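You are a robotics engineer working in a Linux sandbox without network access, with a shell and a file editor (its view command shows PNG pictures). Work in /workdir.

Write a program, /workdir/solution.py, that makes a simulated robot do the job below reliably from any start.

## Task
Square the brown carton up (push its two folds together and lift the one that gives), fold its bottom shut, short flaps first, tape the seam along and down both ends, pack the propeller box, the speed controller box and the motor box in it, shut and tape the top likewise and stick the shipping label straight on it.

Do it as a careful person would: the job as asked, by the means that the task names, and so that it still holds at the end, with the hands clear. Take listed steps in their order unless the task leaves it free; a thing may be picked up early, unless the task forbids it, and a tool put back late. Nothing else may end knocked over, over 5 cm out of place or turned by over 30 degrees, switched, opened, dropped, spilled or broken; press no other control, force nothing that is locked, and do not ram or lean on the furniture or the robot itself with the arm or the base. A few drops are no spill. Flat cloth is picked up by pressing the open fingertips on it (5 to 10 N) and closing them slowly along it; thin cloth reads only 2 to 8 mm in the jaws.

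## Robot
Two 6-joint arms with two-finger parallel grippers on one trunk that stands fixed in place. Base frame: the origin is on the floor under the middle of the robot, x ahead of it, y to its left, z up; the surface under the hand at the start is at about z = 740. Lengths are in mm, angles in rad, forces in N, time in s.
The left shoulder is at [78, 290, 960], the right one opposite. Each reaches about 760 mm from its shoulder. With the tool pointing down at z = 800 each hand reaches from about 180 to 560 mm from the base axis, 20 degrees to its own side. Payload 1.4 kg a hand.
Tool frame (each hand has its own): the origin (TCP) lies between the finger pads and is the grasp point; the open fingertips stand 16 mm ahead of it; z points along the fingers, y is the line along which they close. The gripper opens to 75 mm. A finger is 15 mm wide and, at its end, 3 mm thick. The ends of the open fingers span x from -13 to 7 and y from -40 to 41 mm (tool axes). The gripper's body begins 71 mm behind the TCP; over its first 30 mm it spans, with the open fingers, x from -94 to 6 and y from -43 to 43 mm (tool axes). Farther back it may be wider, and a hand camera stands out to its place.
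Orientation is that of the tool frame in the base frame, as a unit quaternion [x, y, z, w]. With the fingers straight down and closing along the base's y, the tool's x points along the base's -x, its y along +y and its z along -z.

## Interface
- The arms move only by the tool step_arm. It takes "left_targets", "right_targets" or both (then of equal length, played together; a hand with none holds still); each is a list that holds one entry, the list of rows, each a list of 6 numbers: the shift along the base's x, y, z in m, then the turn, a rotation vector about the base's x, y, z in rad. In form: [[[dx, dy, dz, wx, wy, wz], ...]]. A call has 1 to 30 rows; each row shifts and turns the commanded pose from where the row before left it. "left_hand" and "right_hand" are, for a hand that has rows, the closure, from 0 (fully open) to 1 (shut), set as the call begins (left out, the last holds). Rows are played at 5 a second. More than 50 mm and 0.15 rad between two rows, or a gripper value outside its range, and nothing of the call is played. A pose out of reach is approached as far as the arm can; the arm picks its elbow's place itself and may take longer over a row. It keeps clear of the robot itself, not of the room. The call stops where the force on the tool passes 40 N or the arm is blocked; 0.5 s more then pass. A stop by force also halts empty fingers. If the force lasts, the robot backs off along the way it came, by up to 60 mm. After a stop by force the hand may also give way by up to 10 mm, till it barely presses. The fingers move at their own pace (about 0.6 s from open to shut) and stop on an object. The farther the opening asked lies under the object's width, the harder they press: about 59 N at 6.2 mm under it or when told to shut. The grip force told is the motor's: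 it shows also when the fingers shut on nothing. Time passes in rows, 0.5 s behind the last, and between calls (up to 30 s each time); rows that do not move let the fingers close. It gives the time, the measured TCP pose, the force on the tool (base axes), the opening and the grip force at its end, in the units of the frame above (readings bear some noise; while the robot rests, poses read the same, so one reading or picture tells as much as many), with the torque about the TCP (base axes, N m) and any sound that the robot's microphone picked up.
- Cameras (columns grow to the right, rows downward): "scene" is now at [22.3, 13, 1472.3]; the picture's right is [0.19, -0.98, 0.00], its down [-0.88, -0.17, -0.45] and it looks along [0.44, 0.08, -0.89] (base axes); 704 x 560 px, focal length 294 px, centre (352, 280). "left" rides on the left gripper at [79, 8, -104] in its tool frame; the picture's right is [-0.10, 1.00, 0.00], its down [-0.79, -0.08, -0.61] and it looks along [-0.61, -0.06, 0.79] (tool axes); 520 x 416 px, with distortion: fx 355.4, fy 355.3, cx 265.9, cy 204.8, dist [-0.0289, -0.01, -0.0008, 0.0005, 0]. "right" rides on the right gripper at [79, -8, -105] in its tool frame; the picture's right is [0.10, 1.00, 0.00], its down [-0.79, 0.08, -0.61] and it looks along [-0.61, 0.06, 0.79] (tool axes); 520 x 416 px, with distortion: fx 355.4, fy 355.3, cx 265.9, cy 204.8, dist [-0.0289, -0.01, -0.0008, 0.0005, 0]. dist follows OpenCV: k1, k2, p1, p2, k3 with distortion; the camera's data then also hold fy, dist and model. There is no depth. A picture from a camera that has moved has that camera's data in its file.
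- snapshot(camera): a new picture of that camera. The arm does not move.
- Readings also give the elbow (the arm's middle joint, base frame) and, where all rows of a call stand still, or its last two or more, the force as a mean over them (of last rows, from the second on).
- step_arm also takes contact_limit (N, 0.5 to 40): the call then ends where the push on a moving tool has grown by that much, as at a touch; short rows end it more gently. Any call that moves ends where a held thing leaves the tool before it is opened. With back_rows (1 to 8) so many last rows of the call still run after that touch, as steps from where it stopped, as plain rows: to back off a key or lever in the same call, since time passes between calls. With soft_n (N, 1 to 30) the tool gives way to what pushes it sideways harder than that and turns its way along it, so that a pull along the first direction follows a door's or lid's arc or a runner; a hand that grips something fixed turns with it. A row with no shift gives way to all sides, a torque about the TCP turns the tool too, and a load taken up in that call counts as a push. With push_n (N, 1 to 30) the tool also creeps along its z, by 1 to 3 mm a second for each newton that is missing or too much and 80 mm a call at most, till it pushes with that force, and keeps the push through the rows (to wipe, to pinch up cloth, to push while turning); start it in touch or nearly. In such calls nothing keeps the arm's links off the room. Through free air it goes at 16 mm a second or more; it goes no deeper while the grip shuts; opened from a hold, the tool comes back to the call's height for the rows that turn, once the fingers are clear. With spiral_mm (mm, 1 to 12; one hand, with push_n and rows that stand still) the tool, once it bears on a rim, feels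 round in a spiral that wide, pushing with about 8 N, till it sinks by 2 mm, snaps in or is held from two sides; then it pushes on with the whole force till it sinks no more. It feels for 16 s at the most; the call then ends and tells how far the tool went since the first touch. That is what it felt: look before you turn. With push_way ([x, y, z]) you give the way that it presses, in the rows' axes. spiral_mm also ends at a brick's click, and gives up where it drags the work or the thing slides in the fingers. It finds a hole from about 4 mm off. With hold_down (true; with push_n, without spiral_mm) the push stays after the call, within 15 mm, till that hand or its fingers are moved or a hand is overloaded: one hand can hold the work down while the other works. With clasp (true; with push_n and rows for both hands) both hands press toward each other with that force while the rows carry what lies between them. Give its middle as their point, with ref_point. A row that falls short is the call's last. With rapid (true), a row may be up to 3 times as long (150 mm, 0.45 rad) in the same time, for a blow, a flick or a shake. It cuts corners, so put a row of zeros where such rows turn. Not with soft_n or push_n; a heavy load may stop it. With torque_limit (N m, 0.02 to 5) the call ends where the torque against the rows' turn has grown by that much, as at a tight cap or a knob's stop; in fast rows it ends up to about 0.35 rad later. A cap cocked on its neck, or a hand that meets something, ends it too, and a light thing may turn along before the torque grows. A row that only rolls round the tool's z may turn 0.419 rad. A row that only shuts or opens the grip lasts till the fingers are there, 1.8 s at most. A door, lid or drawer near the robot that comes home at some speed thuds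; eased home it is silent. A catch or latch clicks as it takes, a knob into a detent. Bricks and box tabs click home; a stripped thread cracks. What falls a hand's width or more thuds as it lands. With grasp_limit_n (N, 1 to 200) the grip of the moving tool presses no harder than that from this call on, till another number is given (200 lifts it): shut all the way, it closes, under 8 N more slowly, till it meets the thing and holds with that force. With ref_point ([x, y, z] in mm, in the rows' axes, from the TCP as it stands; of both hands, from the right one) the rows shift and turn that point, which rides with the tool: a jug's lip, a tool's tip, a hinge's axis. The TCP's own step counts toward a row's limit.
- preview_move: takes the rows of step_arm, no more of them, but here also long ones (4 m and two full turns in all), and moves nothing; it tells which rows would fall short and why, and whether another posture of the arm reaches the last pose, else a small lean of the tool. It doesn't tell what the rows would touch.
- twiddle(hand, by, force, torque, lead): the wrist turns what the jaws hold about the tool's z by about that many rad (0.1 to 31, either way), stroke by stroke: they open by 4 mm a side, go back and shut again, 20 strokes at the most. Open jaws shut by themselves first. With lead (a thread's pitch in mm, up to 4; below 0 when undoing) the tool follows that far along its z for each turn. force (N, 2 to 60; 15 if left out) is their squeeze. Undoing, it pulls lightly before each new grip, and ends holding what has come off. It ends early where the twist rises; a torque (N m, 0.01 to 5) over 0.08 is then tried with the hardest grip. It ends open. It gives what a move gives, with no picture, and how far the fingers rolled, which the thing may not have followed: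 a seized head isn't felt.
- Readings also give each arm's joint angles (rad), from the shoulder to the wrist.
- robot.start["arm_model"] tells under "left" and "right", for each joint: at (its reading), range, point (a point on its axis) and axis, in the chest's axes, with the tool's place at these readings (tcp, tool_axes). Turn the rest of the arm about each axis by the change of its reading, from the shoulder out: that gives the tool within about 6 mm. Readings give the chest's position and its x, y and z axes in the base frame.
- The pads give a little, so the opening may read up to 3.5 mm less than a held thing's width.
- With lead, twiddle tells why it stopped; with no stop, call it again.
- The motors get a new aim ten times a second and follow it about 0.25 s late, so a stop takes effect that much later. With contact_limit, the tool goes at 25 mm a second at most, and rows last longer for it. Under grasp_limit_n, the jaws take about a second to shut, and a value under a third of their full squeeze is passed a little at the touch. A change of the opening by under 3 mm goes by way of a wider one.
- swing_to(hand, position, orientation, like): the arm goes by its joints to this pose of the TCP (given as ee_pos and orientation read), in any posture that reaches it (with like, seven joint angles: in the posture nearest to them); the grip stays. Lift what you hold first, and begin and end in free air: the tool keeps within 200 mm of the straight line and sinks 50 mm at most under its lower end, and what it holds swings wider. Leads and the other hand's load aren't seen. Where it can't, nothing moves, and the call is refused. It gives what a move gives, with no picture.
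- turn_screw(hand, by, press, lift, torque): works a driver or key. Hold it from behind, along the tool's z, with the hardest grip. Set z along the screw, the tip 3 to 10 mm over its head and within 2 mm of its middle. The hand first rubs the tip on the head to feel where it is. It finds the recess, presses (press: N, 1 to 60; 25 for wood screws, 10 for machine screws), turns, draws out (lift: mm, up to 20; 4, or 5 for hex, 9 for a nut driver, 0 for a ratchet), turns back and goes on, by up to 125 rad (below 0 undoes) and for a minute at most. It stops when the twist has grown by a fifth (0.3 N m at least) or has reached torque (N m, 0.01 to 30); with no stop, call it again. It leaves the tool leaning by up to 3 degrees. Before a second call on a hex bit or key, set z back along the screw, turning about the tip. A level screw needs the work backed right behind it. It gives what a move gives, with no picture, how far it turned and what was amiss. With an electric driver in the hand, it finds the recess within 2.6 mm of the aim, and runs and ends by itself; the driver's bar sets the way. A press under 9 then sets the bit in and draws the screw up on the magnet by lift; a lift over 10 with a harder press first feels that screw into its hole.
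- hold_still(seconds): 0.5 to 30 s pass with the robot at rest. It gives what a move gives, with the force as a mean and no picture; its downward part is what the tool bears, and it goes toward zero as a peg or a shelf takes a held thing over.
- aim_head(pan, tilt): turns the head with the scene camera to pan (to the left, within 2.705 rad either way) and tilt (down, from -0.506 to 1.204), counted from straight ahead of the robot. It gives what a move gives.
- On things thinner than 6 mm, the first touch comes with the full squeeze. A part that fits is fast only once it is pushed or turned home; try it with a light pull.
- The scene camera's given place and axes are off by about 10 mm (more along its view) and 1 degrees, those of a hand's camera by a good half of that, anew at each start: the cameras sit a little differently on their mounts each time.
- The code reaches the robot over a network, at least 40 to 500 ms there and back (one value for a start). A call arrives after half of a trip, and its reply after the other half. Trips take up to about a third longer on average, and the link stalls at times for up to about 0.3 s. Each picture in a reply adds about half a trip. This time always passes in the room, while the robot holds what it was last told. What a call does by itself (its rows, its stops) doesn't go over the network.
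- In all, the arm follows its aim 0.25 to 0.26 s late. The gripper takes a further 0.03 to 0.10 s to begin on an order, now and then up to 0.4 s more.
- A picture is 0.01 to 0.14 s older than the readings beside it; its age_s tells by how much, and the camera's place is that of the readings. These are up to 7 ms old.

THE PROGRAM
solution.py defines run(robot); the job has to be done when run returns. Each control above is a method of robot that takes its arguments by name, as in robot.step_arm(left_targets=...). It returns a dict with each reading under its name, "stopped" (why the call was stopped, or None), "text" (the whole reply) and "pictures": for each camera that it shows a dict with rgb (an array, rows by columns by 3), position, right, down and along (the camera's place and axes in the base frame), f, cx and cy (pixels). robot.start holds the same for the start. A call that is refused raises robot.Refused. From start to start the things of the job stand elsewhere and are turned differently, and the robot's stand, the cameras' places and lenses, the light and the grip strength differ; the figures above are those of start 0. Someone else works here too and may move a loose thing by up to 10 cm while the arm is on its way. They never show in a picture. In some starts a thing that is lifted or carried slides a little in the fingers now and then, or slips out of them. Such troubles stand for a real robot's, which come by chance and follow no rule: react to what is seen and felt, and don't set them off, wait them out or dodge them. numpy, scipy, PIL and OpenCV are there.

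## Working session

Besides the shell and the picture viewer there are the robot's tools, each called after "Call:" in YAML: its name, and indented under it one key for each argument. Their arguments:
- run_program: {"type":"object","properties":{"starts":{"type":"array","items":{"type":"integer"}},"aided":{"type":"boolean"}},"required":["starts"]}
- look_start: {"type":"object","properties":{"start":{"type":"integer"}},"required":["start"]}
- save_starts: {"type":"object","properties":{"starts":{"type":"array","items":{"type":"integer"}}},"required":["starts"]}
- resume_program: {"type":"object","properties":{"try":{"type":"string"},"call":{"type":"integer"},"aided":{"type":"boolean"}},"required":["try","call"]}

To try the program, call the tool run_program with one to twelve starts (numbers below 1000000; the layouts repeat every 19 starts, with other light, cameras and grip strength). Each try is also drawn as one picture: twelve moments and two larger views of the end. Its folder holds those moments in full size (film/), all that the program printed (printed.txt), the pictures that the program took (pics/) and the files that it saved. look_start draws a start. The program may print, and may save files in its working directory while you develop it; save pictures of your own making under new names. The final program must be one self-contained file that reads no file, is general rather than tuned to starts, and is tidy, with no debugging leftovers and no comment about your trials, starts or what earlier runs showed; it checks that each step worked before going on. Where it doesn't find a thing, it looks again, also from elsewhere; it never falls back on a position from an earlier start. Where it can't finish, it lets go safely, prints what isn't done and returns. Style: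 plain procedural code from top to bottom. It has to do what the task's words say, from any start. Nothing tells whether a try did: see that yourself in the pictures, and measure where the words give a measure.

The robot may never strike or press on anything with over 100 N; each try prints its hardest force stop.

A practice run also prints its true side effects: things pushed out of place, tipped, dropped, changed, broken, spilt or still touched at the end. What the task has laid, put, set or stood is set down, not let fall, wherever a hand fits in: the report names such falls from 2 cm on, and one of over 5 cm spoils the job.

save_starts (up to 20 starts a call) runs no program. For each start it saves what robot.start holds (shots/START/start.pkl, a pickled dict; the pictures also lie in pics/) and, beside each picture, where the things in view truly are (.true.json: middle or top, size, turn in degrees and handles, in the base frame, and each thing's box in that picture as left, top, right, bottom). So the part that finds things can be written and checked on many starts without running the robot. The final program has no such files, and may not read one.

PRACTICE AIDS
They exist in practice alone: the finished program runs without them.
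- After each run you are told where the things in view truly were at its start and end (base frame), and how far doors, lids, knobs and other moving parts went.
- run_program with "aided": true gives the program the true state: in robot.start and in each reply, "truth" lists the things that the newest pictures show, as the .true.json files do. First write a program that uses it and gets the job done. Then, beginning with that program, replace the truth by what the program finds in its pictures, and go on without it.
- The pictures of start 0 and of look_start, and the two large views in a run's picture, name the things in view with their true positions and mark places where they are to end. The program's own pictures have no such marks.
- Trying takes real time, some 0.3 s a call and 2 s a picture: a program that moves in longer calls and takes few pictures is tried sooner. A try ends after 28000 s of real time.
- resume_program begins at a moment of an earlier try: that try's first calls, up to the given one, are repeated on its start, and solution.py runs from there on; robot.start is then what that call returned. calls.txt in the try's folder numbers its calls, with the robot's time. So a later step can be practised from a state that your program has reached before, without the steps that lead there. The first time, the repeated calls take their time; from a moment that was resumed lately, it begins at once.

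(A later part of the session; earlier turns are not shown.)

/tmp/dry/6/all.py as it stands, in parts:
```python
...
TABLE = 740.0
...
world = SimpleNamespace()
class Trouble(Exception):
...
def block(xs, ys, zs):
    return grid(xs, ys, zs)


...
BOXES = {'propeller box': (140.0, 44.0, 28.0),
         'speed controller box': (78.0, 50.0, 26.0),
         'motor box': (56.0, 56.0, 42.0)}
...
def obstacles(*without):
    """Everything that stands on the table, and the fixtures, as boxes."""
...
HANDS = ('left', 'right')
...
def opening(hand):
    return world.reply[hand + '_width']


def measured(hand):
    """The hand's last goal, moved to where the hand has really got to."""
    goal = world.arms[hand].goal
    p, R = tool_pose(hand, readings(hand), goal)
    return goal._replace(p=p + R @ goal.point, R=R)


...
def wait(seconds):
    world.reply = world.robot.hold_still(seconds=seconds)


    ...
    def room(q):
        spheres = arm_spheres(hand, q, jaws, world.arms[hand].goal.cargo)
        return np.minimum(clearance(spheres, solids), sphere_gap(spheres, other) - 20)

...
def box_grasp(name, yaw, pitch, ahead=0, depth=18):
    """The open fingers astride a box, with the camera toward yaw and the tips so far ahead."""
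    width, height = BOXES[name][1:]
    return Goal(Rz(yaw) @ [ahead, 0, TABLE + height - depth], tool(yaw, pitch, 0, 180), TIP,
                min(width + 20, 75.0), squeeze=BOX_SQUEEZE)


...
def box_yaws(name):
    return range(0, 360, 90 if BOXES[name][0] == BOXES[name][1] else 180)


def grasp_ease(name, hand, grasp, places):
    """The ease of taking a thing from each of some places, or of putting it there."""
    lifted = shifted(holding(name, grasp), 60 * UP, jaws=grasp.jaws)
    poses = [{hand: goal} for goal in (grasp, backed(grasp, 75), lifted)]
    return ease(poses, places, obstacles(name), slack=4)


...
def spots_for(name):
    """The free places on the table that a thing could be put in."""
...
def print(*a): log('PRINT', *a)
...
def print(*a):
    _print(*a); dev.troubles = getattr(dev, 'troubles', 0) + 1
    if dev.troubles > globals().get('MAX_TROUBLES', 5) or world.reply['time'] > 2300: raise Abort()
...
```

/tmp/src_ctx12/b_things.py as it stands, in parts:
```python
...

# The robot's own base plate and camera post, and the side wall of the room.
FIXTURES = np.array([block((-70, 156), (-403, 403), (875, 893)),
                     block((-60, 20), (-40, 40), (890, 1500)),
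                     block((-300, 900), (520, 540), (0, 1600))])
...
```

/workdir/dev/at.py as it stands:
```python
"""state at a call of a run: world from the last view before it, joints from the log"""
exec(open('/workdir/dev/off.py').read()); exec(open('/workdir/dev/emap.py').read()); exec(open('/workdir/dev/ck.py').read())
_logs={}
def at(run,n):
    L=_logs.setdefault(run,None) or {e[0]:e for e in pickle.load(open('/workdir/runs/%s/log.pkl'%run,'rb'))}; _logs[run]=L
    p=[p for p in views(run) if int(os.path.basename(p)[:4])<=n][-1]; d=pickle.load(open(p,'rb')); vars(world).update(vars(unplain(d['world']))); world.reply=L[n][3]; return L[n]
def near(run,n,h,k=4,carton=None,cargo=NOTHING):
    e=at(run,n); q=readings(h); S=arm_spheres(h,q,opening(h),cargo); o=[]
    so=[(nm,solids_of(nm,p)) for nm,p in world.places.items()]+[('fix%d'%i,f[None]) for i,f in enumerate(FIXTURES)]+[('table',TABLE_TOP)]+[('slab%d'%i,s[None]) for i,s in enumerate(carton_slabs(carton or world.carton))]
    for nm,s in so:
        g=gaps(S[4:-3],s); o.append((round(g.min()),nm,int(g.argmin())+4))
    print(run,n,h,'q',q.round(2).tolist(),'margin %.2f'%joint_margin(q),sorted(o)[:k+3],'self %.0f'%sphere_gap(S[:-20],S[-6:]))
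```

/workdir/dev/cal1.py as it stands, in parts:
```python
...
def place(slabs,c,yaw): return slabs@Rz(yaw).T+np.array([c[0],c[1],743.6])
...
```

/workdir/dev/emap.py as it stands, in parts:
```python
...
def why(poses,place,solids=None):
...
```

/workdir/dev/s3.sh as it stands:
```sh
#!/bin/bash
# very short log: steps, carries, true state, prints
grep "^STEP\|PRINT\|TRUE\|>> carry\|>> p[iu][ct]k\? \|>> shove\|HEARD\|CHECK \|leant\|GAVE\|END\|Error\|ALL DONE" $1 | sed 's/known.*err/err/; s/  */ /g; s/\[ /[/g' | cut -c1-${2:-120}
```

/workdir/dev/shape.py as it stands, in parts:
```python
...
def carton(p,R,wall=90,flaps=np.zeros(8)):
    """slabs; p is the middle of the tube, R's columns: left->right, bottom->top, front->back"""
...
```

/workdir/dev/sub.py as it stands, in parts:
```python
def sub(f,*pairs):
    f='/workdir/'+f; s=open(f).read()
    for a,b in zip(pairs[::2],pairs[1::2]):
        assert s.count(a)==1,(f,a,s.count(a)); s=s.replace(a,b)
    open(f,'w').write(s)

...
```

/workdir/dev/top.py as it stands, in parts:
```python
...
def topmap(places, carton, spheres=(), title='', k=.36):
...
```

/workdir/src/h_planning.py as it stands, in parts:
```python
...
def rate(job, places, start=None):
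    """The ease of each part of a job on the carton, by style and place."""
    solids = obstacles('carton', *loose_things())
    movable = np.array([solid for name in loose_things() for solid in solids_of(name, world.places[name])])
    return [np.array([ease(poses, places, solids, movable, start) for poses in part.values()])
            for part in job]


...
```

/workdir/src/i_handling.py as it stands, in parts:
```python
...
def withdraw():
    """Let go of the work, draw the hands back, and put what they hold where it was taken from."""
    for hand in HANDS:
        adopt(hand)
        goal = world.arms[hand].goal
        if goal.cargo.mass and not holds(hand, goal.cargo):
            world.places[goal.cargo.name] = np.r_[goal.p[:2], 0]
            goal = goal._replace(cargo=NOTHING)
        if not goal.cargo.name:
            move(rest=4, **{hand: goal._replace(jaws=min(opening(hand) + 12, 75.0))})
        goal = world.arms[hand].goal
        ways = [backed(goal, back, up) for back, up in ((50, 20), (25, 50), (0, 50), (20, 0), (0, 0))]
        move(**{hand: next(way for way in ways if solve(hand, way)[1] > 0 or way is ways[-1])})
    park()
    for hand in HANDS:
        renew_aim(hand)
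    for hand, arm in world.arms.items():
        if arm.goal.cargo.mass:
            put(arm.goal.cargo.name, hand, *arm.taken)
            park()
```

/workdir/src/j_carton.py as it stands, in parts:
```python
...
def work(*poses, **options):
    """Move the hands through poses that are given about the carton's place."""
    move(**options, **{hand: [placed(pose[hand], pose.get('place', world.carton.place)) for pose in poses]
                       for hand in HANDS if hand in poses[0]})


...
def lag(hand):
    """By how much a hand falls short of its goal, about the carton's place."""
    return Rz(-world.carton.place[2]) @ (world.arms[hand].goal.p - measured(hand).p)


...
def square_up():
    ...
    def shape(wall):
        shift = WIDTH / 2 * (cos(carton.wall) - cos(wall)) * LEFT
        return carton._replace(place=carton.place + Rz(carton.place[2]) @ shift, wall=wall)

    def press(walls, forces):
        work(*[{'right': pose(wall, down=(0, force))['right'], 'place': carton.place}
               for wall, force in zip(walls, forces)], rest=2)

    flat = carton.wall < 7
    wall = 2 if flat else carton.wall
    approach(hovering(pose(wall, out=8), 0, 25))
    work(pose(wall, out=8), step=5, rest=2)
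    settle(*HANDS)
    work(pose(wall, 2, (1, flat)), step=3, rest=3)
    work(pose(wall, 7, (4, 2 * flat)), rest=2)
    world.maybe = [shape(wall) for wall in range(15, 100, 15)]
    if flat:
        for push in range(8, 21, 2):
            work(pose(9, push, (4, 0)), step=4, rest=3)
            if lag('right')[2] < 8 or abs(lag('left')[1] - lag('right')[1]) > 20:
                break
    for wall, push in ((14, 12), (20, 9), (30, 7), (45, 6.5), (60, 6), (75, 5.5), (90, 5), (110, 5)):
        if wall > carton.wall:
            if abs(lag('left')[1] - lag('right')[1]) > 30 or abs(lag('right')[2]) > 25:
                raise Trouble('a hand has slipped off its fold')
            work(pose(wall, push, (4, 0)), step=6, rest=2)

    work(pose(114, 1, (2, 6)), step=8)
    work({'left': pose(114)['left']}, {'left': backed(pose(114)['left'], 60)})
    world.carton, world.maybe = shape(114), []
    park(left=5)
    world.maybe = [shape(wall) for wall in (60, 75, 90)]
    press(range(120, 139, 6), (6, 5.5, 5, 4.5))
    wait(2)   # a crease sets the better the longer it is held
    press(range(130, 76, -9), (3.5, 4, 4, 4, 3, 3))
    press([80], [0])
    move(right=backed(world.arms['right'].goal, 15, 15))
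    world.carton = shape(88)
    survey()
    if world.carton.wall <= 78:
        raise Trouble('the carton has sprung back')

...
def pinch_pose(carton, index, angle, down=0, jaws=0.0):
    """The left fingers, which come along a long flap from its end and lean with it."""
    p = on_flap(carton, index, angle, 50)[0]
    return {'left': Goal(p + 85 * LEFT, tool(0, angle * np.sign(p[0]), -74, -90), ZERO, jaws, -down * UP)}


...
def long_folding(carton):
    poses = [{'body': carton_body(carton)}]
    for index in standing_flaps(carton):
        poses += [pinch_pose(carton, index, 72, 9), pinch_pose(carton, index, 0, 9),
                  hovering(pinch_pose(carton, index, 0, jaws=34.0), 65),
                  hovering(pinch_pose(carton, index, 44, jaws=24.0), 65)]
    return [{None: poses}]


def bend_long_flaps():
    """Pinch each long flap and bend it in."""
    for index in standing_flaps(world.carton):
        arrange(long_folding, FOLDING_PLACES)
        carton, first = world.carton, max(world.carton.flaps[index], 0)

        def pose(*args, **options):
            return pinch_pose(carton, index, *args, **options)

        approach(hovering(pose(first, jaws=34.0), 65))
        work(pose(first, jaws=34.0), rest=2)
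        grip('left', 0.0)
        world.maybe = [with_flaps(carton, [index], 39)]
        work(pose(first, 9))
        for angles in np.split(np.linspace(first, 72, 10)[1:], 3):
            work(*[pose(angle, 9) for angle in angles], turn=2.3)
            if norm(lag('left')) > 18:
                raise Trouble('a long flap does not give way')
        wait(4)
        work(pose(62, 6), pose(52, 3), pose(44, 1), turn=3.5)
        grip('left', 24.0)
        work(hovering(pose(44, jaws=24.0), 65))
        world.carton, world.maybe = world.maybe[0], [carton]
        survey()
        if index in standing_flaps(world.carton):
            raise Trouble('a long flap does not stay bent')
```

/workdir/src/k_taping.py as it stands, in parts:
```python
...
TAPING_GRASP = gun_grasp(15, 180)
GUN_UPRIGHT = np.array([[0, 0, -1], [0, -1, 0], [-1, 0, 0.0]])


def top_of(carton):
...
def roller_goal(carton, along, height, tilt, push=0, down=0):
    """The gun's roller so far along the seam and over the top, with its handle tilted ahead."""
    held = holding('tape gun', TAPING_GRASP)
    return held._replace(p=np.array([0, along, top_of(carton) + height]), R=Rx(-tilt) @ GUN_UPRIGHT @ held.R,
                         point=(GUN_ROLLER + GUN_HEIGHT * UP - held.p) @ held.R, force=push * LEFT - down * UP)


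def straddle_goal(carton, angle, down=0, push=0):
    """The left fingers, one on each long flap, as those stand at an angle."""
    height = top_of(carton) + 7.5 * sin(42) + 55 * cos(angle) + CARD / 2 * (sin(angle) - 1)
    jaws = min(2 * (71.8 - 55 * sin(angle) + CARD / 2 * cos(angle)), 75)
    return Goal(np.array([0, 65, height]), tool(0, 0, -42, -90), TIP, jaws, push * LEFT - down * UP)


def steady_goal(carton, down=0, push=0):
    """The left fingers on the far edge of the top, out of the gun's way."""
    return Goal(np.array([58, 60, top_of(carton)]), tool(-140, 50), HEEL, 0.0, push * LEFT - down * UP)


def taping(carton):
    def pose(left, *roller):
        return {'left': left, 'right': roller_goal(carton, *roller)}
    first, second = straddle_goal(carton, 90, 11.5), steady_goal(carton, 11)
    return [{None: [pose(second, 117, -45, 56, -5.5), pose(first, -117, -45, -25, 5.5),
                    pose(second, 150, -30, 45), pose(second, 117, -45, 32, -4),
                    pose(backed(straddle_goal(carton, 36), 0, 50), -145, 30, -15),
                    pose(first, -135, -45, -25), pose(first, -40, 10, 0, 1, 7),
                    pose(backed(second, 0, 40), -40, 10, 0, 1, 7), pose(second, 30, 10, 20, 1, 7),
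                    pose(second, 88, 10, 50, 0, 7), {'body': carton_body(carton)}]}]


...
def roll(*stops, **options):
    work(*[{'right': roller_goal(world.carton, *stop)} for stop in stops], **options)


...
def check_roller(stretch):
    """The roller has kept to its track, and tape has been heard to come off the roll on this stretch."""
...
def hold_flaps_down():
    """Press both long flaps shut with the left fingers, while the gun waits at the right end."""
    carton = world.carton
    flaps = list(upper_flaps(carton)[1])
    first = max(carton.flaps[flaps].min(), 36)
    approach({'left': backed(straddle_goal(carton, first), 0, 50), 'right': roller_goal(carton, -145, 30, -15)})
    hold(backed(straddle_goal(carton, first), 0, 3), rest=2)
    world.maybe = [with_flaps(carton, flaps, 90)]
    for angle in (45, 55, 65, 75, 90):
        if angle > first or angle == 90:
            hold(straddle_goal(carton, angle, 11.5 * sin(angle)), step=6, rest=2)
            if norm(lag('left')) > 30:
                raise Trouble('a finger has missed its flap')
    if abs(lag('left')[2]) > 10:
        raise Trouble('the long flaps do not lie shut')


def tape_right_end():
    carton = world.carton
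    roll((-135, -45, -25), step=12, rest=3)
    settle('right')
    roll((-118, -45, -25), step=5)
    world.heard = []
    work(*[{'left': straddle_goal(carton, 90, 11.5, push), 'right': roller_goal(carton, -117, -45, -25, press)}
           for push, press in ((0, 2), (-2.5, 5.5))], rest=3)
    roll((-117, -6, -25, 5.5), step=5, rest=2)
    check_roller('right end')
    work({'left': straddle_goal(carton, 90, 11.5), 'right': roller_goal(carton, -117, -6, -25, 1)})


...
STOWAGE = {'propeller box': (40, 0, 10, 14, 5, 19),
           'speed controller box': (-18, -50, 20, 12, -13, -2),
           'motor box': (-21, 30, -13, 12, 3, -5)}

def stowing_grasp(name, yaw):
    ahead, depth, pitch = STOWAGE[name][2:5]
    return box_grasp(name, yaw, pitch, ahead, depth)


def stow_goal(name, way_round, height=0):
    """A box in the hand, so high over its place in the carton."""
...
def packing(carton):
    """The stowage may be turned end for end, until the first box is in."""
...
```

```bash
cd /workdir && cat dev/sub.py && cat > /tmp/ed1.py <<'E'
exec(open('/workdir/dev/sub.py').read())
sub('src/b_things.py', """# The robot's own base plate and camera post, and the side wall of the room.
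FIXTURES = np.array([block((-70, 156), (-403, 403), (875, 893)),
""", """# The robot's own base plate, body and camera post, and the side wall of the room.
FIXTURES = np.array([block((-70, 156), (-403, 403), (875, 893)),
                     block((-70, 160), (-403, 403), (TABLE, 860)),
""")
sub('src/j_carton.py', """    flat = carton.wall < 7
    wall = 2 if flat else carton.wall
""", """    def unyielded():
        \"\"\"How much farther apart the hands are than their goals.\"\"\"
        return (norm(measured('left').p - measured('right').p)
                - norm(world.arms['left'].goal.p - world.arms['right'].goal.p))

    flat = carton.wall < 7
    wall = 2 if flat else carton.wall
""", """    if flat:
        for push in range(8, 21, 2):
            work(pose(9, push, (4, 0)), step=4, rest=3)
            if lag('right')[2] < 8 or abs(lag('left')[1] - lag('right')[1]) > 20:
                break
    for wall, push in ((14, 12), (20, 9), (30, 7), (45, 6.5), (60, 6), (75, 5.5), (90, 5), (110, 5)):
""", """    if wall < 22:   # the card stays straight up to a certain push, and then gives all at once
        at_first = unyielded()
        work(pose(max(wall, 9), 9, (4, 0)), pose(max(wall, 16), 11, (4, 0)), step=4)
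        for push in np.arange(11, 21, 1.5):
            work(pose(26, push, (4, 0)), step=4, rest=3)
            if unyielded() < at_first + 3:
                break
    for wall, push in ((34, 8.5), (45, 6.5), (60, 6), (75, 5.5), (90, 5), (110, 5)):
""", "    wait(2)   # a crease", "    wait(5)   # a crease",
"    wait(9)\n", "    wait(22)\n",
"[pinch_pose(carton, index, 72, 9), pinch_pose(carton, index, 0, 9),", "[pinch_pose(carton, index, 72, 7.5), pinch_pose(carton, index, 0, 7.5),",
"""        work(pose(first, 9))
        for angles in np.split(np.linspace(first, 72, 10)[1:], 3):
            work(*[pose(angle, 9) for angle in angles], turn=2.3)
            if norm(lag('left')) > 18:
""", """        work(pose(first, 7.5))
        for angles in np.split(np.linspace(first, 72, 13)[1:], 6):
            work(*[pose(angle, 7.5) for angle in angles], turn=2.3)
            if norm(lag('left')) > 18:
""")
sub('src/k_taping.py', "GUN_UPRIGHT = np.array([[0, 0, -1], [0, -1, 0], [-1, 0, 0.0]])\n", "GUN_UPRIGHT = np.array([[0, 0, -1], [0, -1, 0], [-1, 0, 0.0]])\nHOLD_DOWN = 11.0\n",
"""    roll((-117, -6, -25, 5.5), step=5, rest=2)
    check_roller('right end')
    work({'left': straddle_goal(carton, 90, 11.5), 'right': roller_goal(carton, -117, -6, -25, 1)})
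""", """    roll((-117, -15, -25, 5.5), step=5, rest=2)
    check_roller('right end')
    work({'left': straddle_goal(carton, 90, 11.5), 'right': roller_goal(carton, -117, -13, -25, 1)})
""",
"""'speed controller box': (-18, -50, 20, 12, -13, -2),
           'motor box': (-21, 30, -13, 12, 3, -5)}""", """'speed controller box': (-18, -59, 22, 12, -18, -2),
           'motor box': (-21, 18, -13, 12, 0, -6)}""")
import re
s=open('/workdir/src/k_taping.py').read()
s=s.replace('90, 11.5','90, HOLD_DOWN').replace('11.5 * sin','HOLD_DOWN * sin').replace('steady_goal(carton, 11','steady_goal(carton, HOLD_DOWN')
open('/workdir/src/k_taping.py','w').write(s)
sub('src/i_handling.py', "jaws=min(opening(hand) + 12, 75.0)", "jaws=np.clip(opening(hand) + 10, 26, 75)")
E
python3 /tmp/ed1.py; grep -n "11\b\|11.5" src/k_taping.py; for s in 45 54 57 48; do echo == $s; a=$(grep "CHECKPOINT step 5" runs/051_start$s/out.txt | awk '{print $5}'); awk -v a=$a '{ if ($1+0>0) n=$1+0; if (n>a && n<=a+26) print }' runs/051_start$s/out.txt | grep "work\|PRINT\|!!" | cut -c1-140 | sed 's/  */ /g' | head -20; done
```

```text
def sub(f,*pairs):
    f='/workdir/'+f; s=open(f).read()
    for a,b in zip(pairs[::2],pairs[1::2]):
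        assert s.count(a)==1,(f,a,s.count(a)); s=s.replace(a,b)
    open(f,'w').write(s)

def between(f,a,b,new):
    p='/workdir/src/'+f; s=open(p).read(); i=s.index(a); j=s.index(b,i) if b else len(s); open(p,'w').write(s[:i]+new+s[j:])
7:HOLD_DOWN = 11.0
111:    roll((-93, 11, -12), (-93, 10, -12, 0.5, 2), (-93, 10, -12, 1, 7), step=4, rest=3)
== 45
 200 484 work l [280. -75. 957.] e [-2.4 -0.5 -3.2] [ 0.6 0. -0.1] F [-0. 2.7 1.7] w34
 202 488 work l [280. -75. 957.] e [-2.4 -1. -4. ] [0.6 0.4 0.1] F [-0.2 3.3 -7. ] w3
 203 491 work l [300. -78. 952.] e [-2.5 -0.5 -3.7] [ 0.5 -0.5 -0.2] F [ 0.2 2. -7.4] w3
 204 494 work l [317. -79. 940.] e [-2.7 -0.1 -3.9] [ 0.4 0.6 -0.2] F [ 0.3 0.7 -8.5] w3
 205 498 work l [327. -80. 922.] e [-2.7 0. -3.7] [0.7 1.2 0. ] F [ 0.3 0.6 -8.5] w3
 207 507 work l [314. -79. 943.] e [-1.3 -0.4 -2.3] [0.3 1.1 0.3] F [-0.1 0.8 -1.5] w3
 209 511 work l [333. -18. 956.] e [-1.8 -2.3 -4. ] [0.4 0.5 0.2] F [-0.4 2.8 0.1] w24
 214 525 work l [422. -96. 957.] e [-2. -1.1 -4.1] [ 0.5 0.2 -0.2] F [-0. 1.1 1. ] w34
 216 528 work l [422. -96. 957.] e [-0.7 -1.2 -5.5] [0.8 0.6 0.3] F [-0.3 1.5 -7.5] w3
 217 532 work l [402. -94. 952.] e [-2.1 -0.5 -5.9] [ 0.5 1.3 -0.2] F [-0.1 0.7 -8.4] w3
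 218 535 work l [385. -92. 940.] e [-3.2 -0.6 -4.5] [ 0.4 1.1 -0.7] F [ 0.7 -0.6 -8.9] w3
 219 538 work l [375. -91. 922.] e [-0.5 -2.3 24. ] [-4. 4.8 -0.9] F [ 5.5 -8.9 -10.6] w4
PRINT fold the long bottom flaps: a long flap does not give way
== 54
 166 421 work l [275. -56. 957.] e [-1.2 1.5 -5. ] [0.6 0.1 0.1] F [-0.3 1.2 0.9] w34
 168 425 work l [275. -56. 957.] e [-0.7 -0.1 -4.2] [0.5 0. 0.2] F [-0.6 2.7 -7.6] w3
 169 428 work l [295. -56. 952.] e [-1.2 1. -5. ] [ 0.4 -0.9 -0.2] F [-0.2 1.2 -7.8] w3
 170 431 work l [312. -57. 940.] e [ 0.1 1. -4.8] [ 0.2 -0.4 0.2] F [-0.4 0.3 -8.4] w3
 171 435 work l [322. -57. 922.] e [-1.4 1. -4.9] [0.4 0. 0. ] F [ 0.1 -0. -7.4] w3
 173 444 work l [310. -57. 943.] e [-0.5 1.1 -4.4] [0.4 0.9 0.5] F [-0.4 0.1 -1.2] w3
 175 448 work l [323. 6. 956.] e [-0.7 -0. -4.4] [0.5 0.2 0.3] F [-0.3 1. 0.6] w24
 180 462 work l [421. -62. 957.] e [-2.4 0.9 -6.1] [0.5 0.3 0.1] F [-0.4 1. 0.8] w34
 182 466 work l [421. -62. 957.] e [ 0.4 -0.6 -5.4] [0.2 0.2 0.5] F [-0.9 1.5 -8.3] w3
 183 469 work l [401. -62. 952.] e [-2.3 -0.4 -3.7] [-0.2 0.6 -0.4] F [ 0.3 -0.1 -9.5] w3
 184 473 work l [384. -63. 940.] e [-3. -0. -2.9] [-0.1 0.7 -1.1] F [ 2.3 -3.3 -10.4] w3
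 185 476 work l [373. -63. 922.] e [-2.2 0.9 -3.5] [-0.1 -0.1 -0.9] F [ 3.2 -4.8 -10.4] w3
 187 484 work l [386. -63. 943.] e [-1.7 1.1 -4.1] [ 0.1 -0.6 0. ] F [-0.5 1. -1.3] w3
 189 488 work l [373. -0. 956.] e [-0.8 -0.9 -2.8] [-0. -0.2 -0.1] F [-1.1 2.1 0.2] w24
== 57
 166 444 work l [291. -17. 957.] e [-1.1 0.8 -1.5] [0.1 0. 0.1] F [-0.1 0.3 0.1] w34
 168 448 work l [291. -17. 957.] e [-0.3 0.4 -0. ] [-0. -0.3 0. ] F [-0.1 0.2 -8.9] w3
 169 452 work l [311. -19. 952.] e [0.6 0.4 0.6] [-0.1 -1.3 -0.2] F [-0.1 0.1 -8.7] w3
 170 455 work l [328. -20. 940.] e [0.6 0.2 0.2] [-0.1 -0.5 -0. ] F [ 0. -0.2 -8.8] w3
 171 459 work l [338. -21. 922.] e [ 0.5 0.7 -1. ] [0.2 0.5 0.1] F [ 0.1 -0.7 -8.3] w3
 173 468 work l [325. -20. 943.] e [ 0.9 0.2 -0.5] [0.1 0.2 0.4] F [-0.5 0.2 -1.4] w3
 175 473 work l [342. 42. 956.] e [ 3.4 -1.1 -2.5] [ 0.4 -0. 0.5] F [-1.7 1.7 0.2] w24
 180 487 work l [431. -31. 957.] e [-1.5 0.8 -3.2] [0.1 0.4 0.2] F [-0.2 0.2 0. ] w34
 182 491 work l [431. -31. 957.] e [-0. 0.3 -2.3] [0. 0.3 0.4] F [-0.4 0.4 -9. ] w3
 183 495 work l [412. -30. 952.] e [-0.8 1.1 -2.4] [-0.2 0.6 -0.2] F [ 0.5 -1.2 -9.9] w3
 184 498 work l [396. -29. 939.] e [-1.1 1.7 -1. ] [-0.1 0.8 -0.4] F [ 2.1 -3.5 -10.4] w3
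 185 502 work l [386. -29. 922.] e [-0.2 1.5 -0.9] [-0. -0. -0.4] F [ 2.2 -3.7 -10. ] w3
 187 510 work l [399. -29. 943.] e [-0.4 1.1 -2.2] [-0. -0.3 0.4] F [-0.6 0.7 -1.1] w3
 189 514 work l [390. 34. 956.] e [ 1.6 -1. -1.2] [ 0.1 -0.2 0.3] F [-1.4 2. 0.8] w24
== 48
 201 520 work l [280. -57. 957.] e [ 1.2 1.4 -4.8] [0.1 0.4 0.1] F [-0.4 -1.4 -0.8] w34
 203 524 work l [280. -57. 957.] e [ 1.8 -0.8 -2.9] [0.1 0.1 0.2] F [-0.5 0.6 -8.8] w3
 204 527 work l [301. -58. 952.] e [ 2.2 -0.1 -2.1] [-0.1 -1.6 -0. ] F [-0.5 0.7 -8.4] w3
 205 531 work l [317. -59. 940.] e [ 1. 0.1 -2.5] [-0.1 -0.3 0.1] F [-0.3 0.1 -9. ] w3
 206 535 work l [327. -59. 922.] e [ 1.1 0.5 -2.7] [0.2 0.1 0.1] F [-0. -0.6 -7.7] w3
 208 543 work l [315. -58. 943.] e [ 1.4 1.1 -3.5] [0.2 0.7 0.2] F [-0.4 -0.9 -1. ] w3
 210 548 work l [330. 3. 956.] e [ 2.2 0.4 -3.9] [0.3 0.3 0.3] F [-0.2 -0.6 0.5] w24
 215 562 work l [426. -69. 957.] e [ 0.2 1.4 -3.8] [0.1 0.4 0.2] F [-0.2 -0.4 -0.1] w34
 217 566 work l [426. -69. 957.] e [ 2.6 0.5 -3. ] [0. 0. 0.4] F [-0.5 -0. -9. ] w3
 218 570 work l [406. -68. 952.] e [ 1.6 1. -1.2] [-0.3 0.7 -0. ] F [ 0.5 -2. -10.2] w3
 219 573 work l [390. -67. 940.] e [ 0.9 1.4 -0.1] [-0.2 0.5 -0.6] F [ 2.2 -4.7 -10.8] w3
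 220 576 work l [380. -66. 922.] e [ 1.1 1.8 -0.9] [-0.2 -0.1 -0.6] F [ 2.8 -5.8 -10.6] w3
 222 584 work l [392. -67. 943.] e [-0.1 1.1 -2.7] [-0. -0.4 -0.4] F [ 0.6 -1.5 -1.9] w3
 224 589 work l [383. -4. 956.] e [ 1.4 1. -1.8] [-0.1 0.1 0.2] F [ 0.1 -1.1 -0.6] w24
```

```bash
cd /workdir && cat dev/off.py dev/emap.py dev/ck.py dev/dry3.py | cut -c1-220; dev/s3.sh runs/051_start51/out.txt | tail -12; ls runs/051_start51/ckpt
```

```text
"""offline: exec src + overlay in this namespace, load dumped views"""
import glob, os, sys, pickle
os.makedirs('/tmp/off', exist_ok=True); os.chdir('/tmp/off')
exec(compile(''.join(open(f).read() for f in sorted(glob.glob('/workdir/src/*.py')) + ['/workdir/dev/overlay.py']), 'src', 'exec'))
def load(path, setworld=True):
    d = pickle.load(open(path, 'rb')); v = SimpleNamespace(**d['view']); v.rgb = cv2.imdecode(d['png'], 1); v.truth = d['truth']; v.path = path
    v.world = d['world']
    if setworld: vars(world).update(vars(unplain(d['world'])))
    if 'prepare' in globals(): prepare(v)
    return v
def views(run, cam=''): return sorted(glob.glob('/workdir/runs/%s/views/*%s.pkl' % (run, cam)))
def mont(ims, cols, path='/tmp/m.png', w=None):
    if w: ims = [cv2.resize(i, (w, int(w * i.shape[0] / i.shape[1])), interpolation=cv2.INTER_AREA if w < i.shape[1] else cv2.INTER_CUBIC) for i in ims]
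    H, W = max(i.shape[0] for i in ims), max(i.shape[1] for i in ims); out = np.zeros((H * -(-len(ims) // cols), W * cols, 3), np.uint8)
    for k, i in enumerate(ims): out[k // cols * H:k // cols * H + i.shape[0], k % cols * W:k % cols * W + i.shape[1]] = i
    cv2.imwrite(path, out[..., ::-1])
S8 = (1, 2, 4, 6, 9, 12, 14, 18)
def calibrated(s):
    """views of run 042 with their calibrated cameras, moved into the true frame"""
    E = pickle.load(open('/workdir/dev/cal042.pkl', 'rb'))[s]; vs = [load(p) for p in views('042_start%d' % s)]
    L = {e[0]: e for e in pickle.load(open('/workdir/runs/042_start%d/log.pkl' % s, 'rb'))}; dev.truth = {}
    c = np.r_[E['true'][:2], 0]; R = Rz(-E['carton'][2])
    for v in vs:
        if v.camera != 'scene': v.q = v.q - BACKLASH * L[v.n][4][v.camera][2]
        place_view(v, E[v.camera]); v.p = c + R @ (v.p - c - E['carton'] * [1, 1, 0]); v.R = R @ v.R; dev.truth.update(v.truth)
    return vs
def ortho(v, place, z, half, k=3, R=None):
    g = np.stack(np.meshgrid(np.arange(-half[0] * k, half[0] * k), -np.arange(-half[1] * k, half[1] * k)), -1) / k
    P = np.dstack([g, 0 * g[..., 0]]); P = at_place((P if R is None else P @ R.T) + np.array(z if np.ndim(z) else [0, 0, z]), place)
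    return cv2.remap(v.rgb, project(v, P).astype(np.float32), None, cv2.INTER_CUBIC)
def ticks(im, k, step=10):
    im = im.copy(); h, w = im.shape[:2]
    for t in range(-300, 301, step):
        c = (255, 255, 0) if t % 50 == 0 else (0, 255, 255); l = 14 if t % 50 == 0 else 7
        for y in (0, h // 2 - l // 2, h - l): cv2.line(im, (int(w // 2 + t * k), y), (int(w // 2 + t * k), y + l), c)
        for x in (0, w // 2 - l // 2, w - l): cv2.line(im, (x, int(h // 2 + t * k)), (x + l, int(h // 2 + t * k)), c)
    return im
"""ease maps; exec after off.py"""
world.places={}; world.carton=None; world.maybe=[]; world.packed=[]; world.label_grasp=None
world.arms={h:SimpleNamespace(errors=np.zeros(24)) for h in HANDS}
def show(job,title,xs=(360,400,440,480),ys=range(30,-361,-30),yaws=(-20,0,20,30,40,50),solids=None):
    P=grid(xs,ys,yaws); so=obstacles() if solids is None else solids
    e=np.min([np.max([ease(p,P,so) for p in part.values()],0) for part in job],0).reshape(len(xs),len(ys),len(yaws))
    print(title,' y:',ys[0],'..',ys[-1]); print('     '+''.join(('yaw%d'%w).ljust(len(ys)+2) for w in yaws))
    for i in range(len(xs))[::-1]: print(xs[i],' '+'  '.join(''.join('.' if v<0 else '%d'%min(9,v*5) for v in e[i,:,k]) for k in range(len(yaws))))
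def C(turns,wall=90,flaps=np.zeros(8)): return Carton(ZERO,turns,wall,np.array(flaps,float))
def why(poses,place,solids=None):
    place=np.array(place,float); so=obstacles() if solids is None else solids
    for k,pose in enumerate(poses):
        o=[]; A=[]; B=[]
        for h in HANDS:
            if h in pose:
                g=placed(pose[h],place); q,m=solve(h,g); aims=q+outer_torques(chain(h,q),g)/STIFFNESS; S=arm_spheres(h,q,g.jaws,g.cargo); Sa=arm_spheres(h,aims,g.jaws); A.append(S); B.append(Sa)
                mm=np.minimum(q-LOWEST,HIGHEST-q); ma=np.minimum(aims-LOWEST,HIGHEST-aims); gs=gaps(S[:-3],so)
                o.append('%s m%.2f J%d %.2f aimJ%d %.2f gap %.0f(#%d) aimfix %.0f self %.0f'%(h[0],m,mm.argmin()+1,mm.min(),ma.argmin()+1,ma.min(),gs.min(),gs.argmin(),gaps(Sa[:-3],FIXTURES).min(),sphere_gap(Sa[:-20],Sa[
        if len(A)==2: o.append('arms %.0f %.0f'%(sphere_gap(*A),sphere_gap(*B)))
        print(k,' | '.join(o))
"""exec after off.py and emap.py: load a checkpoint"""
def ck(run,k):
    p=sorted(glob.glob('/workdir/runs/%s/ckpt/%02d_*.pkl'%(run,k)))[0]; d=pickle.load(open(p,'rb')); vars(world).update(vars(unplain(d['world']))); dev.truth=d['truth']; return p
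def parts(job,title,xs,ys,yaws,start=None):
    P=grid(xs,ys,yaws); R=[r.max(0).reshape(len(xs),len(ys),len(yaws)) for r in rate(job,P,start)]
    for n,e in enumerate(R+[np.min(R,0)]):
        print(title,'part',n if n<len(R) else 'ALL',' y:',ys[0],'..',ys[-1],'yaws',list(yaws))
        for i in range(len(xs))[::-1]: print(xs[i],' '+'  '.join(''.join('.' if v<0 else '%d'%min(9,v*5) for v in e[i,:,k]) for k in range(len(yaws))))
import builtins; print=builtins.print
"""dry3.py layout [seed]: whole job with ideal arms and eyes; log /tmp/dry/N/out.txt, map /tmp/dry/N/map.png"""
import sys,pickle,os,glob,time,numpy as np
s0=int(sys.argv[1]); seed=int(sys.argv[2]) if len(sys.argv)>2 else 0; D='/tmp/dry/%d'%s0; os.makedirs(D,exist_ok=True); os.chdir(D); STOP=99
exec(compile(''.join(open(f).read() for f in sorted(glob.glob('/workdir/src/*.py'))+['/workdir/dev/overlay.py','/workdir/dev/x2.py','/workdir/dev/top.py']),'all','exec'))
open('all.py','w').write(''.join(open(f).read() for f in sorted(glob.glob('/workdir/src/*.py'))+['/workdir/dev/overlay.py','/workdir/dev/x2.py']))
dev.dry=True; st=pickle.load(open('/workdir/shots/%d/start.pkl'%s0,'rb')); rng=np.random.default_rng(seed); maps=[]
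class Robot:
    class Refused(Exception): pass
    def __init__(s): s.start=st; s.r=dict(st)
    def step_arm(s,**k):
        s.r['time']+=.2*max(len(k.get(h+'_targets',[[]])[0]) for h in HANDS)+1; dev.n+=1
        return dict(s.r,heard='rip, rip, rip, snap')
    def __getattr__(s,n): return lambda **k: dict(s.r)
start(Robot()); dev.width={}; dev.bad=[]
def readings(h): return world.arms[h].wanted
def opening(h): g=world.arms[h].goal; return max(g.jaws,g.cargo.width-1.5,dev.width.get(h,0))
_pick=pick
def pick(name,hand,grasp):
    dev.last=name; dev.width[hand]=holding(name,grasp).cargo.width-1.5; _pick(name,hand,grasp); dev.width={}
def take(camera): dev.views+=1; return SimpleNamespace(camera=camera)
def find(view,name,near=None,least=0): return near
def find_carton(view,beliefs):
    world.quality=0; c=beliefs[0]; maps.append(topmap(world.places,c,title=str(dev.n),k=.28))
    return c._replace(place=c.place+rng.normal(0,1,3)*[4,4,1.5]*(seed>0))
def make_sure_of_carton(): pass
def check_tape(v): pass
def lies_in_carton(*a): return True
def white_share(*a): return 0
def label_on_carton(*a): return ZERO
_p2=play
def play(paths,goals,rest):
    n=max(len(p) for p in paths.values()); S={h:arm_spheres(h,paths[h][np.minimum(np.arange(n),len(paths[h])-1),:6],max(goals[h].jaws,goals[h].cargo.width),goals[h].cargo) if h in paths else spheres_now(h)[None] for h in
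    _p2(paths,goals,rest); out=[]
    for h in paths:
        for name,so in [(n,solids_of(n,p)) for n,p in world.places.items()]+[('fix',FIXTURES)]:
            g=gaps(S[h][:,:-2],so).min()
            if g<6 and name!=getattr(dev,'last',0): out.append('%s-%s %.0f'%(h[0],name,g))
        for name,so in (('carton',carton_slabs(world.carton)),('table',TABLE_TOP)):
            g=gaps(S[h][:,4:-2],so).min()
            if g<0: log('         near',h[0],name,'%.0f'%g,np.unravel_index(gaps(S[h][:,4:-2],so).argmin(),S[h][:,4:-2].shape[:2])[1]+4)
    g=sphere_gap(S['left'],S['right']).min()
    if g<10: out.append('arms %.0f'%g)
    if out: log('         HIT',*out); dev.bad+=out
pl,cp=pickle.load(open('/workdir/dev/layouts.pkl','rb'))[s0]; world.places=dict(pl); world.carton=Carton(cp,FLAT,2.0,np.zeros(8)); world.right=min(pl['tape gun'][1]-290,-750)
world.front=max(obstacles('leaflet')[len(FIXTURES):].reshape(-1,3)[:,0].min(),190)
if seed:
    for h in HANDS: world.arms[h].errors=rng.normal(0,1,24)*ARM_ERRORS
t=time.time(); res='OK'; maps.append(topmap(world.places,world.carton,title='start',k=.28))
for k,(name,step) in list(enumerate(STEPS))[1:]:
    log('STEP',k,name)
    try: step()
    except Exception as e: log(traceback.format_exc()); res='FAIL %s: %r'%(name,e); pickle.dump(plain(world),open('world.pkl','wb')); break
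_out.flush(); T=open('out.txt').read()
sys.stdout.write('%d %s cpu %.0f sim %.0f calls %d views %d carries %d picks %d %s\n'%(s0,res,time.time()-t,world.reply['time'],dev.n,dev.views,T.count('>> carry'),T.count('>> pick'),sorted(set(dev.bad))[:6]))
maps.append(topmap(world.places,world.carton,[spheres_now(h) for h in HANDS],title='end',k=.28)); maps+=[maps[0]*0]*(-len(maps)%5)
cv2.imwrite('map.png',np.vstack([np.hstack(maps[i:i+5]) for i in range(0,len(maps),5)])[...,::-1])
STEP 7 turn it upright cpu 153
 419 >> carry turning
 TRUE T1 [448.2 -173.6 -14.7] wall 89 flaps [90 90 90 90 0 2 1 1] err [2.2 -5.2 -0.3]
 431 >> carry turning 1
 TRUE T2 [348. -119.4 -6.5] wall 89 flaps [90 85 90 85 0 0 1 0] err [2.7 -3.8 0. ]
 445 >> carry <lambda> 1
 TRUE T3 [340.1 -144.8 -2.6] wall 89 flaps [90 90 90 85 0 1 1 0] err [4.4 -4.6 0.1]
STEP 8 pack the boxes cpu 177
 460 >> carry packing
 TRUE T3 [361.5 -165.4 -6.8] wall 89 flaps [90 90 90 85 0 1 1 1] err [4.3 -4.8 -0. ]
PRINT pack the boxes: the propeller box is out of reach
END time 1145 calls 474 cpu 183
01_0068_118.7.pkl
02_0099_212.6.pkl
03_0221_499.7.pkl
04_0247_573.1.pkl
05_0259_611.3.pkl
06_0304_729.6.pkl
07_0419_1007.1.pkl
08_0460_1123.0.pkl
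```

```bash
cd /workdir && cat dev/top.py | cut -c1-200; cat > /tmp/t3.py <<'E'
exec(open('/workdir/dev/at.py').read()); exec(open('/workdir/dev/top.py').read())
at('051_start51',472); print(world.places, world.carton, world.front)
name='propeller box'
import time
t=time.time(); spots=spots_for(name); print(len(spots),time.time()-t)
grasps=[stowing_grasp(name,y) for y in box_yaws(name)]
e=np.array([grasp_ease(name,'right',g,spots) for g in grasps]).max(0); print((e>.35).sum(), time.time()-t)
print('direct',[grasp_ease(name,'right',g,world.places[name][None]) for g in grasps])
good=spots[e>.35]; print(good[:, :2].min(0), good[:, :2].max(0), good[:12])
G=[(yaw,pitch,ahead) for ahead in (0, 20 - BOXES[name][0] / 2) for yaw in box_yaws(name) for pitch in (0, -15, 15, -30, 30)]
for h in HANDS:
  for k in G:
    g=box_grasp(name,*k); f=grasp_ease(name,h,g,world.places[name][None])[0]
    if f>0: print(h,k,'%.2f'%f,(grasp_ease(name,h,g,good)>.2).sum())
print([ (s, np.round(v,2)) for s,v in zip(('way',),[rate(packing(world.carton),world.carton.place[None])])] if 0 else [r.ravel() for r in rate(packing(world.carton),world.carton.place[None])])
why([{'right':stow_goal(n,-1,h)} for n in STOWAGE for h in (0,180)],world.carton.place,obstacles('carton'))
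cv2.imwrite('/tmp/m.png',topmap(world.places,world.carton,title='51',k=.6)[...,::-1])
E
python3 /tmp/t3.py
```

```text
"""top-down maps; exec after off.py"""
import json
def layout(s):
    truth = {t['name']: t for f in sorted(glob.glob('/workdir/shots/%d/pics/*.true.json' % s)) for t in json.load(open(f))['things']}
    dev.truth = truth
    places = {n: true_place(n) for n in (*BOXES, 'tape gun', 'label feeder', 'leaflet')}
    c = true_carton(truth, Carton(np.array([400, -200, 0.]), FLAT, 2.0, np.zeros(8)))[0]
    return places, c
COL = {'propeller box': (255, 140, 0), 'speed controller box': (0, 170, 60), 'motor box': (40, 80, 255), 'tape gun': (230, 0, 0), 'label feeder': (90, 90, 120), 'leaflet': (170, 170, 170)}
def topmap(places, carton, spheres=(), title='', k=.36):
    im = np.full((int(830 * k), int(1300 * k), 3), 255, np.uint8)
    def uv(P): P = np.asarray(P); return np.stack([(520 - P[..., 1]) * k, (900 - P[..., 0]) * k], -1)
    def poly(P, c, fill=True):
        h = cv2.convexHull((16 * uv(P)).astype(np.int32))
        cv2.fillConvexPoly(im, h, c, cv2.LINE_AA, 4) if fill else cv2.polylines(im, [h], True, c, 1, cv2.LINE_AA, 4)
    for x in range(200, 900, 100): cv2.line(im, (0, int((900 - x) * k)), (im.shape[1], int((900 - x) * k)), (225, 225, 225) if x != 400 else (170, 200, 255))
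    for y in range(-700, 600, 100): cv2.line(im, (int((520 - y) * k), 0), (int((520 - y) * k), im.shape[0]), (225, 225, 225) if y else (170, 200, 255))
    poly(FIXTURES[0], (60, 60, 60))
    for n, p in places.items():
        if p is not None:
            for s in solids_of(n, p): poly(s, COL[n])
    if carton:
        for s in carton_slabs(carton): poly(s, (150, 110, 50), False)
    for S in spheres:
        for s in S: cv2.circle(im, tuple(int(v) for v in uv(s[:3])), int(s[3] * k), (0, 0, 0) if s[2] < 860 else (190, 190, 255), 1)
    cv2.putText(im, title, (3, 14), 0, .5, (0, 0, 0)); cv2.rectangle(im, (0, 0), (im.shape[1] - 1, im.shape[0] - 1), (0, 0, 0))
    return im
{'leaflet': array([ 613.1, -259.9,   -0.5]), 'label feeder': array([505.3,  43.1,   1. ]), 'propeller box': array([284.4, 195.3,  -4.5]), 'speed controller box': array([353.7,  98.2,  48. ]), 'motor box': array([245.2,  73. ,  79.5]), 'tape gun': array([ 522.2, -566.8,   30.8])} Carton(place=array([ 365., -170.,   -6.]), turns=3, wall=np.float64(88.91068336592198), flaps=array([89.5, 85.4, 88.9, 85.4,  4. ,  3.1,  0.7,  1.8])) 212.2657724383385
672 0.7198553085327148
94 0.8722689151763916
direct [array([-0.7]), array([-5.2])]
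[ 495. -300.] [ 545. -125.] [[ 495. -300. -140.]
 [ 495. -300. -120.]
 [ 495. -300. -100.]
 [ 495. -300.  -80.]
 [ 495. -300.   40.]
 [ 495. -300.   60.]
 [ 495. -300.   80.]
 [ 495. -300.  100.]
 [ 495. -275. -120.]
 [ 495. -275.  -80.]
 [ 495. -275.   60.]
 [ 495. -275.  100.]]
left (180, 0, 0) 1.23 0
left (180, 15, 0) 1.30 0
left (180, 30, 0) 0.26 0
left (180, 0, -50.0) 0.90 0
left (180, -15, -50.0) 1.13 0
left (180, 15, -50.0) 0.56 0
[array([ 0.3, -0.6]), array([2.])]
0 r m0.97 J3 0.97 aimJ3 0.97 gap 84(#12) aimfix 159 self 206
1 r m0.50 J4 0.50 aimJ4 0.50 gap 158(#24) aimfix 178 self 163
2 r m0.97 J3 0.97 aimJ3 0.97 gap 92(#25) aimfix 145 self 201
3 r m0.37 J4 0.37 aimJ4 0.37 gap 131(#24) aimfix 177 self 191
4 r m0.73 J4 0.73 aimJ4 0.72 gap 99(#12) aimfix 151 self 199
5 r m0.03 J4 0.03 aimJ4 0.03 gap 169(#58) aimfix 169 self 166
```

View /tmp/m.png

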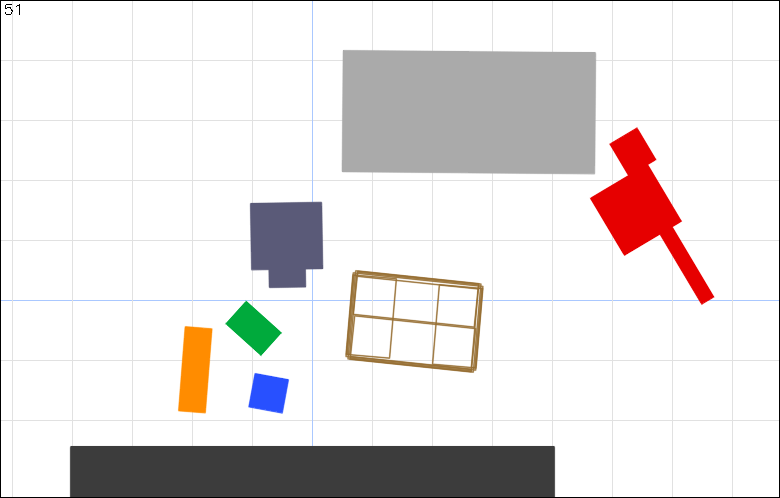

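```bash
cd /workdir && cat > /tmp/t3.py <<'E'
exec(open('/workdir/dev/at.py').read()); exec(open('/workdir/dev/top.py').read())
at('051_start51',472)
allp=dict(world.places)
for cp in ([365,-170,-6],[380,-230,-2]):
 world.carton=world.carton._replace(place=np.array(cp,float))
 for name in BOXES:
  world.places={n:p for n,p in allp.items() if n not in BOXES}; world.places[name]=allp['propeller box']
  spots=spots_for(name)
  grasps=[stowing_grasp(name,y) for y in box_yaws(name)]
  e=np.array([grasp_ease(name,'right',g,spots) for g in grasps]).max(0)
  good=spots[e>.5]
  G=[(yaw,pitch,ahead) for ahead in (0, 20 - BOXES[name][0] / 2) for yaw in box_yaws(name) for pitch in (0, -15, 15, -30, 30)]
  best=np.zeros(len(good))
  for k in G:
    g=box_grasp(name,*k); f=grasp_ease(name,'left',g,world.places[name][None])[0]
    if f>0.2: best=np.maximum(best,grasp_ease(name,'left',g,good))
  ok=good[best>.5]; print(cp,name,len(good),len(ok))
  d={}
  for x,y,w in ok: d.setdefault((int(x),int(y)),[]).append(int(w))
  xs=sorted({k[0] for k in d}); ys=range(150,-151,-25); print('  y 150..-150')
  for x in xs[::-1]: print('  ',x,''.join('%x'%min(15,len(d.get((x,y),[]))) if (x,y) in d else '.' for y in ys))
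E
python3 /tmp/t3.py
```

```text
[365, -170, -6] propeller box 218 53
  y 150..-150
   345 1321.........
   320 123631.......
   295 334931.......
   270 .1221........
[365, -170, -6] speed controller box 392 194
  y 150..-150
   395 3............
   370 a5311........
   345 ca641........
   320 9664.........
   295 85441........
   270 87631........
   245 1............
[365, -170, -6] motor box 590 327
  y 150..-150
   395 ..3..........
   370 .4a97........
   345 .8cef2.......
   320 6ccff5.......
   295 acfff9.......
   270 8cfff9.......
   245 ..221........
[380, -230, -2] propeller box 162 53
  y 150..-150
   345 1321.........
   320 123631.......
   295 334931.......
   270 .1221........
[380, -230, -2] speed controller box 342 194
  y 150..-150
   395 3............
   370 a5311........
   345 ca641........
   320 9664.........
   295 85441........
   270 87631........
   245 1............
[380, -230, -2] motor box 458 327
  y 150..-150
   395 ..3..........
   370 .4a97........
   345 .8cef2.......
   320 6ccff5.......
   295 acfff9.......
   270 8cfff9.......
   245 ..221........
```

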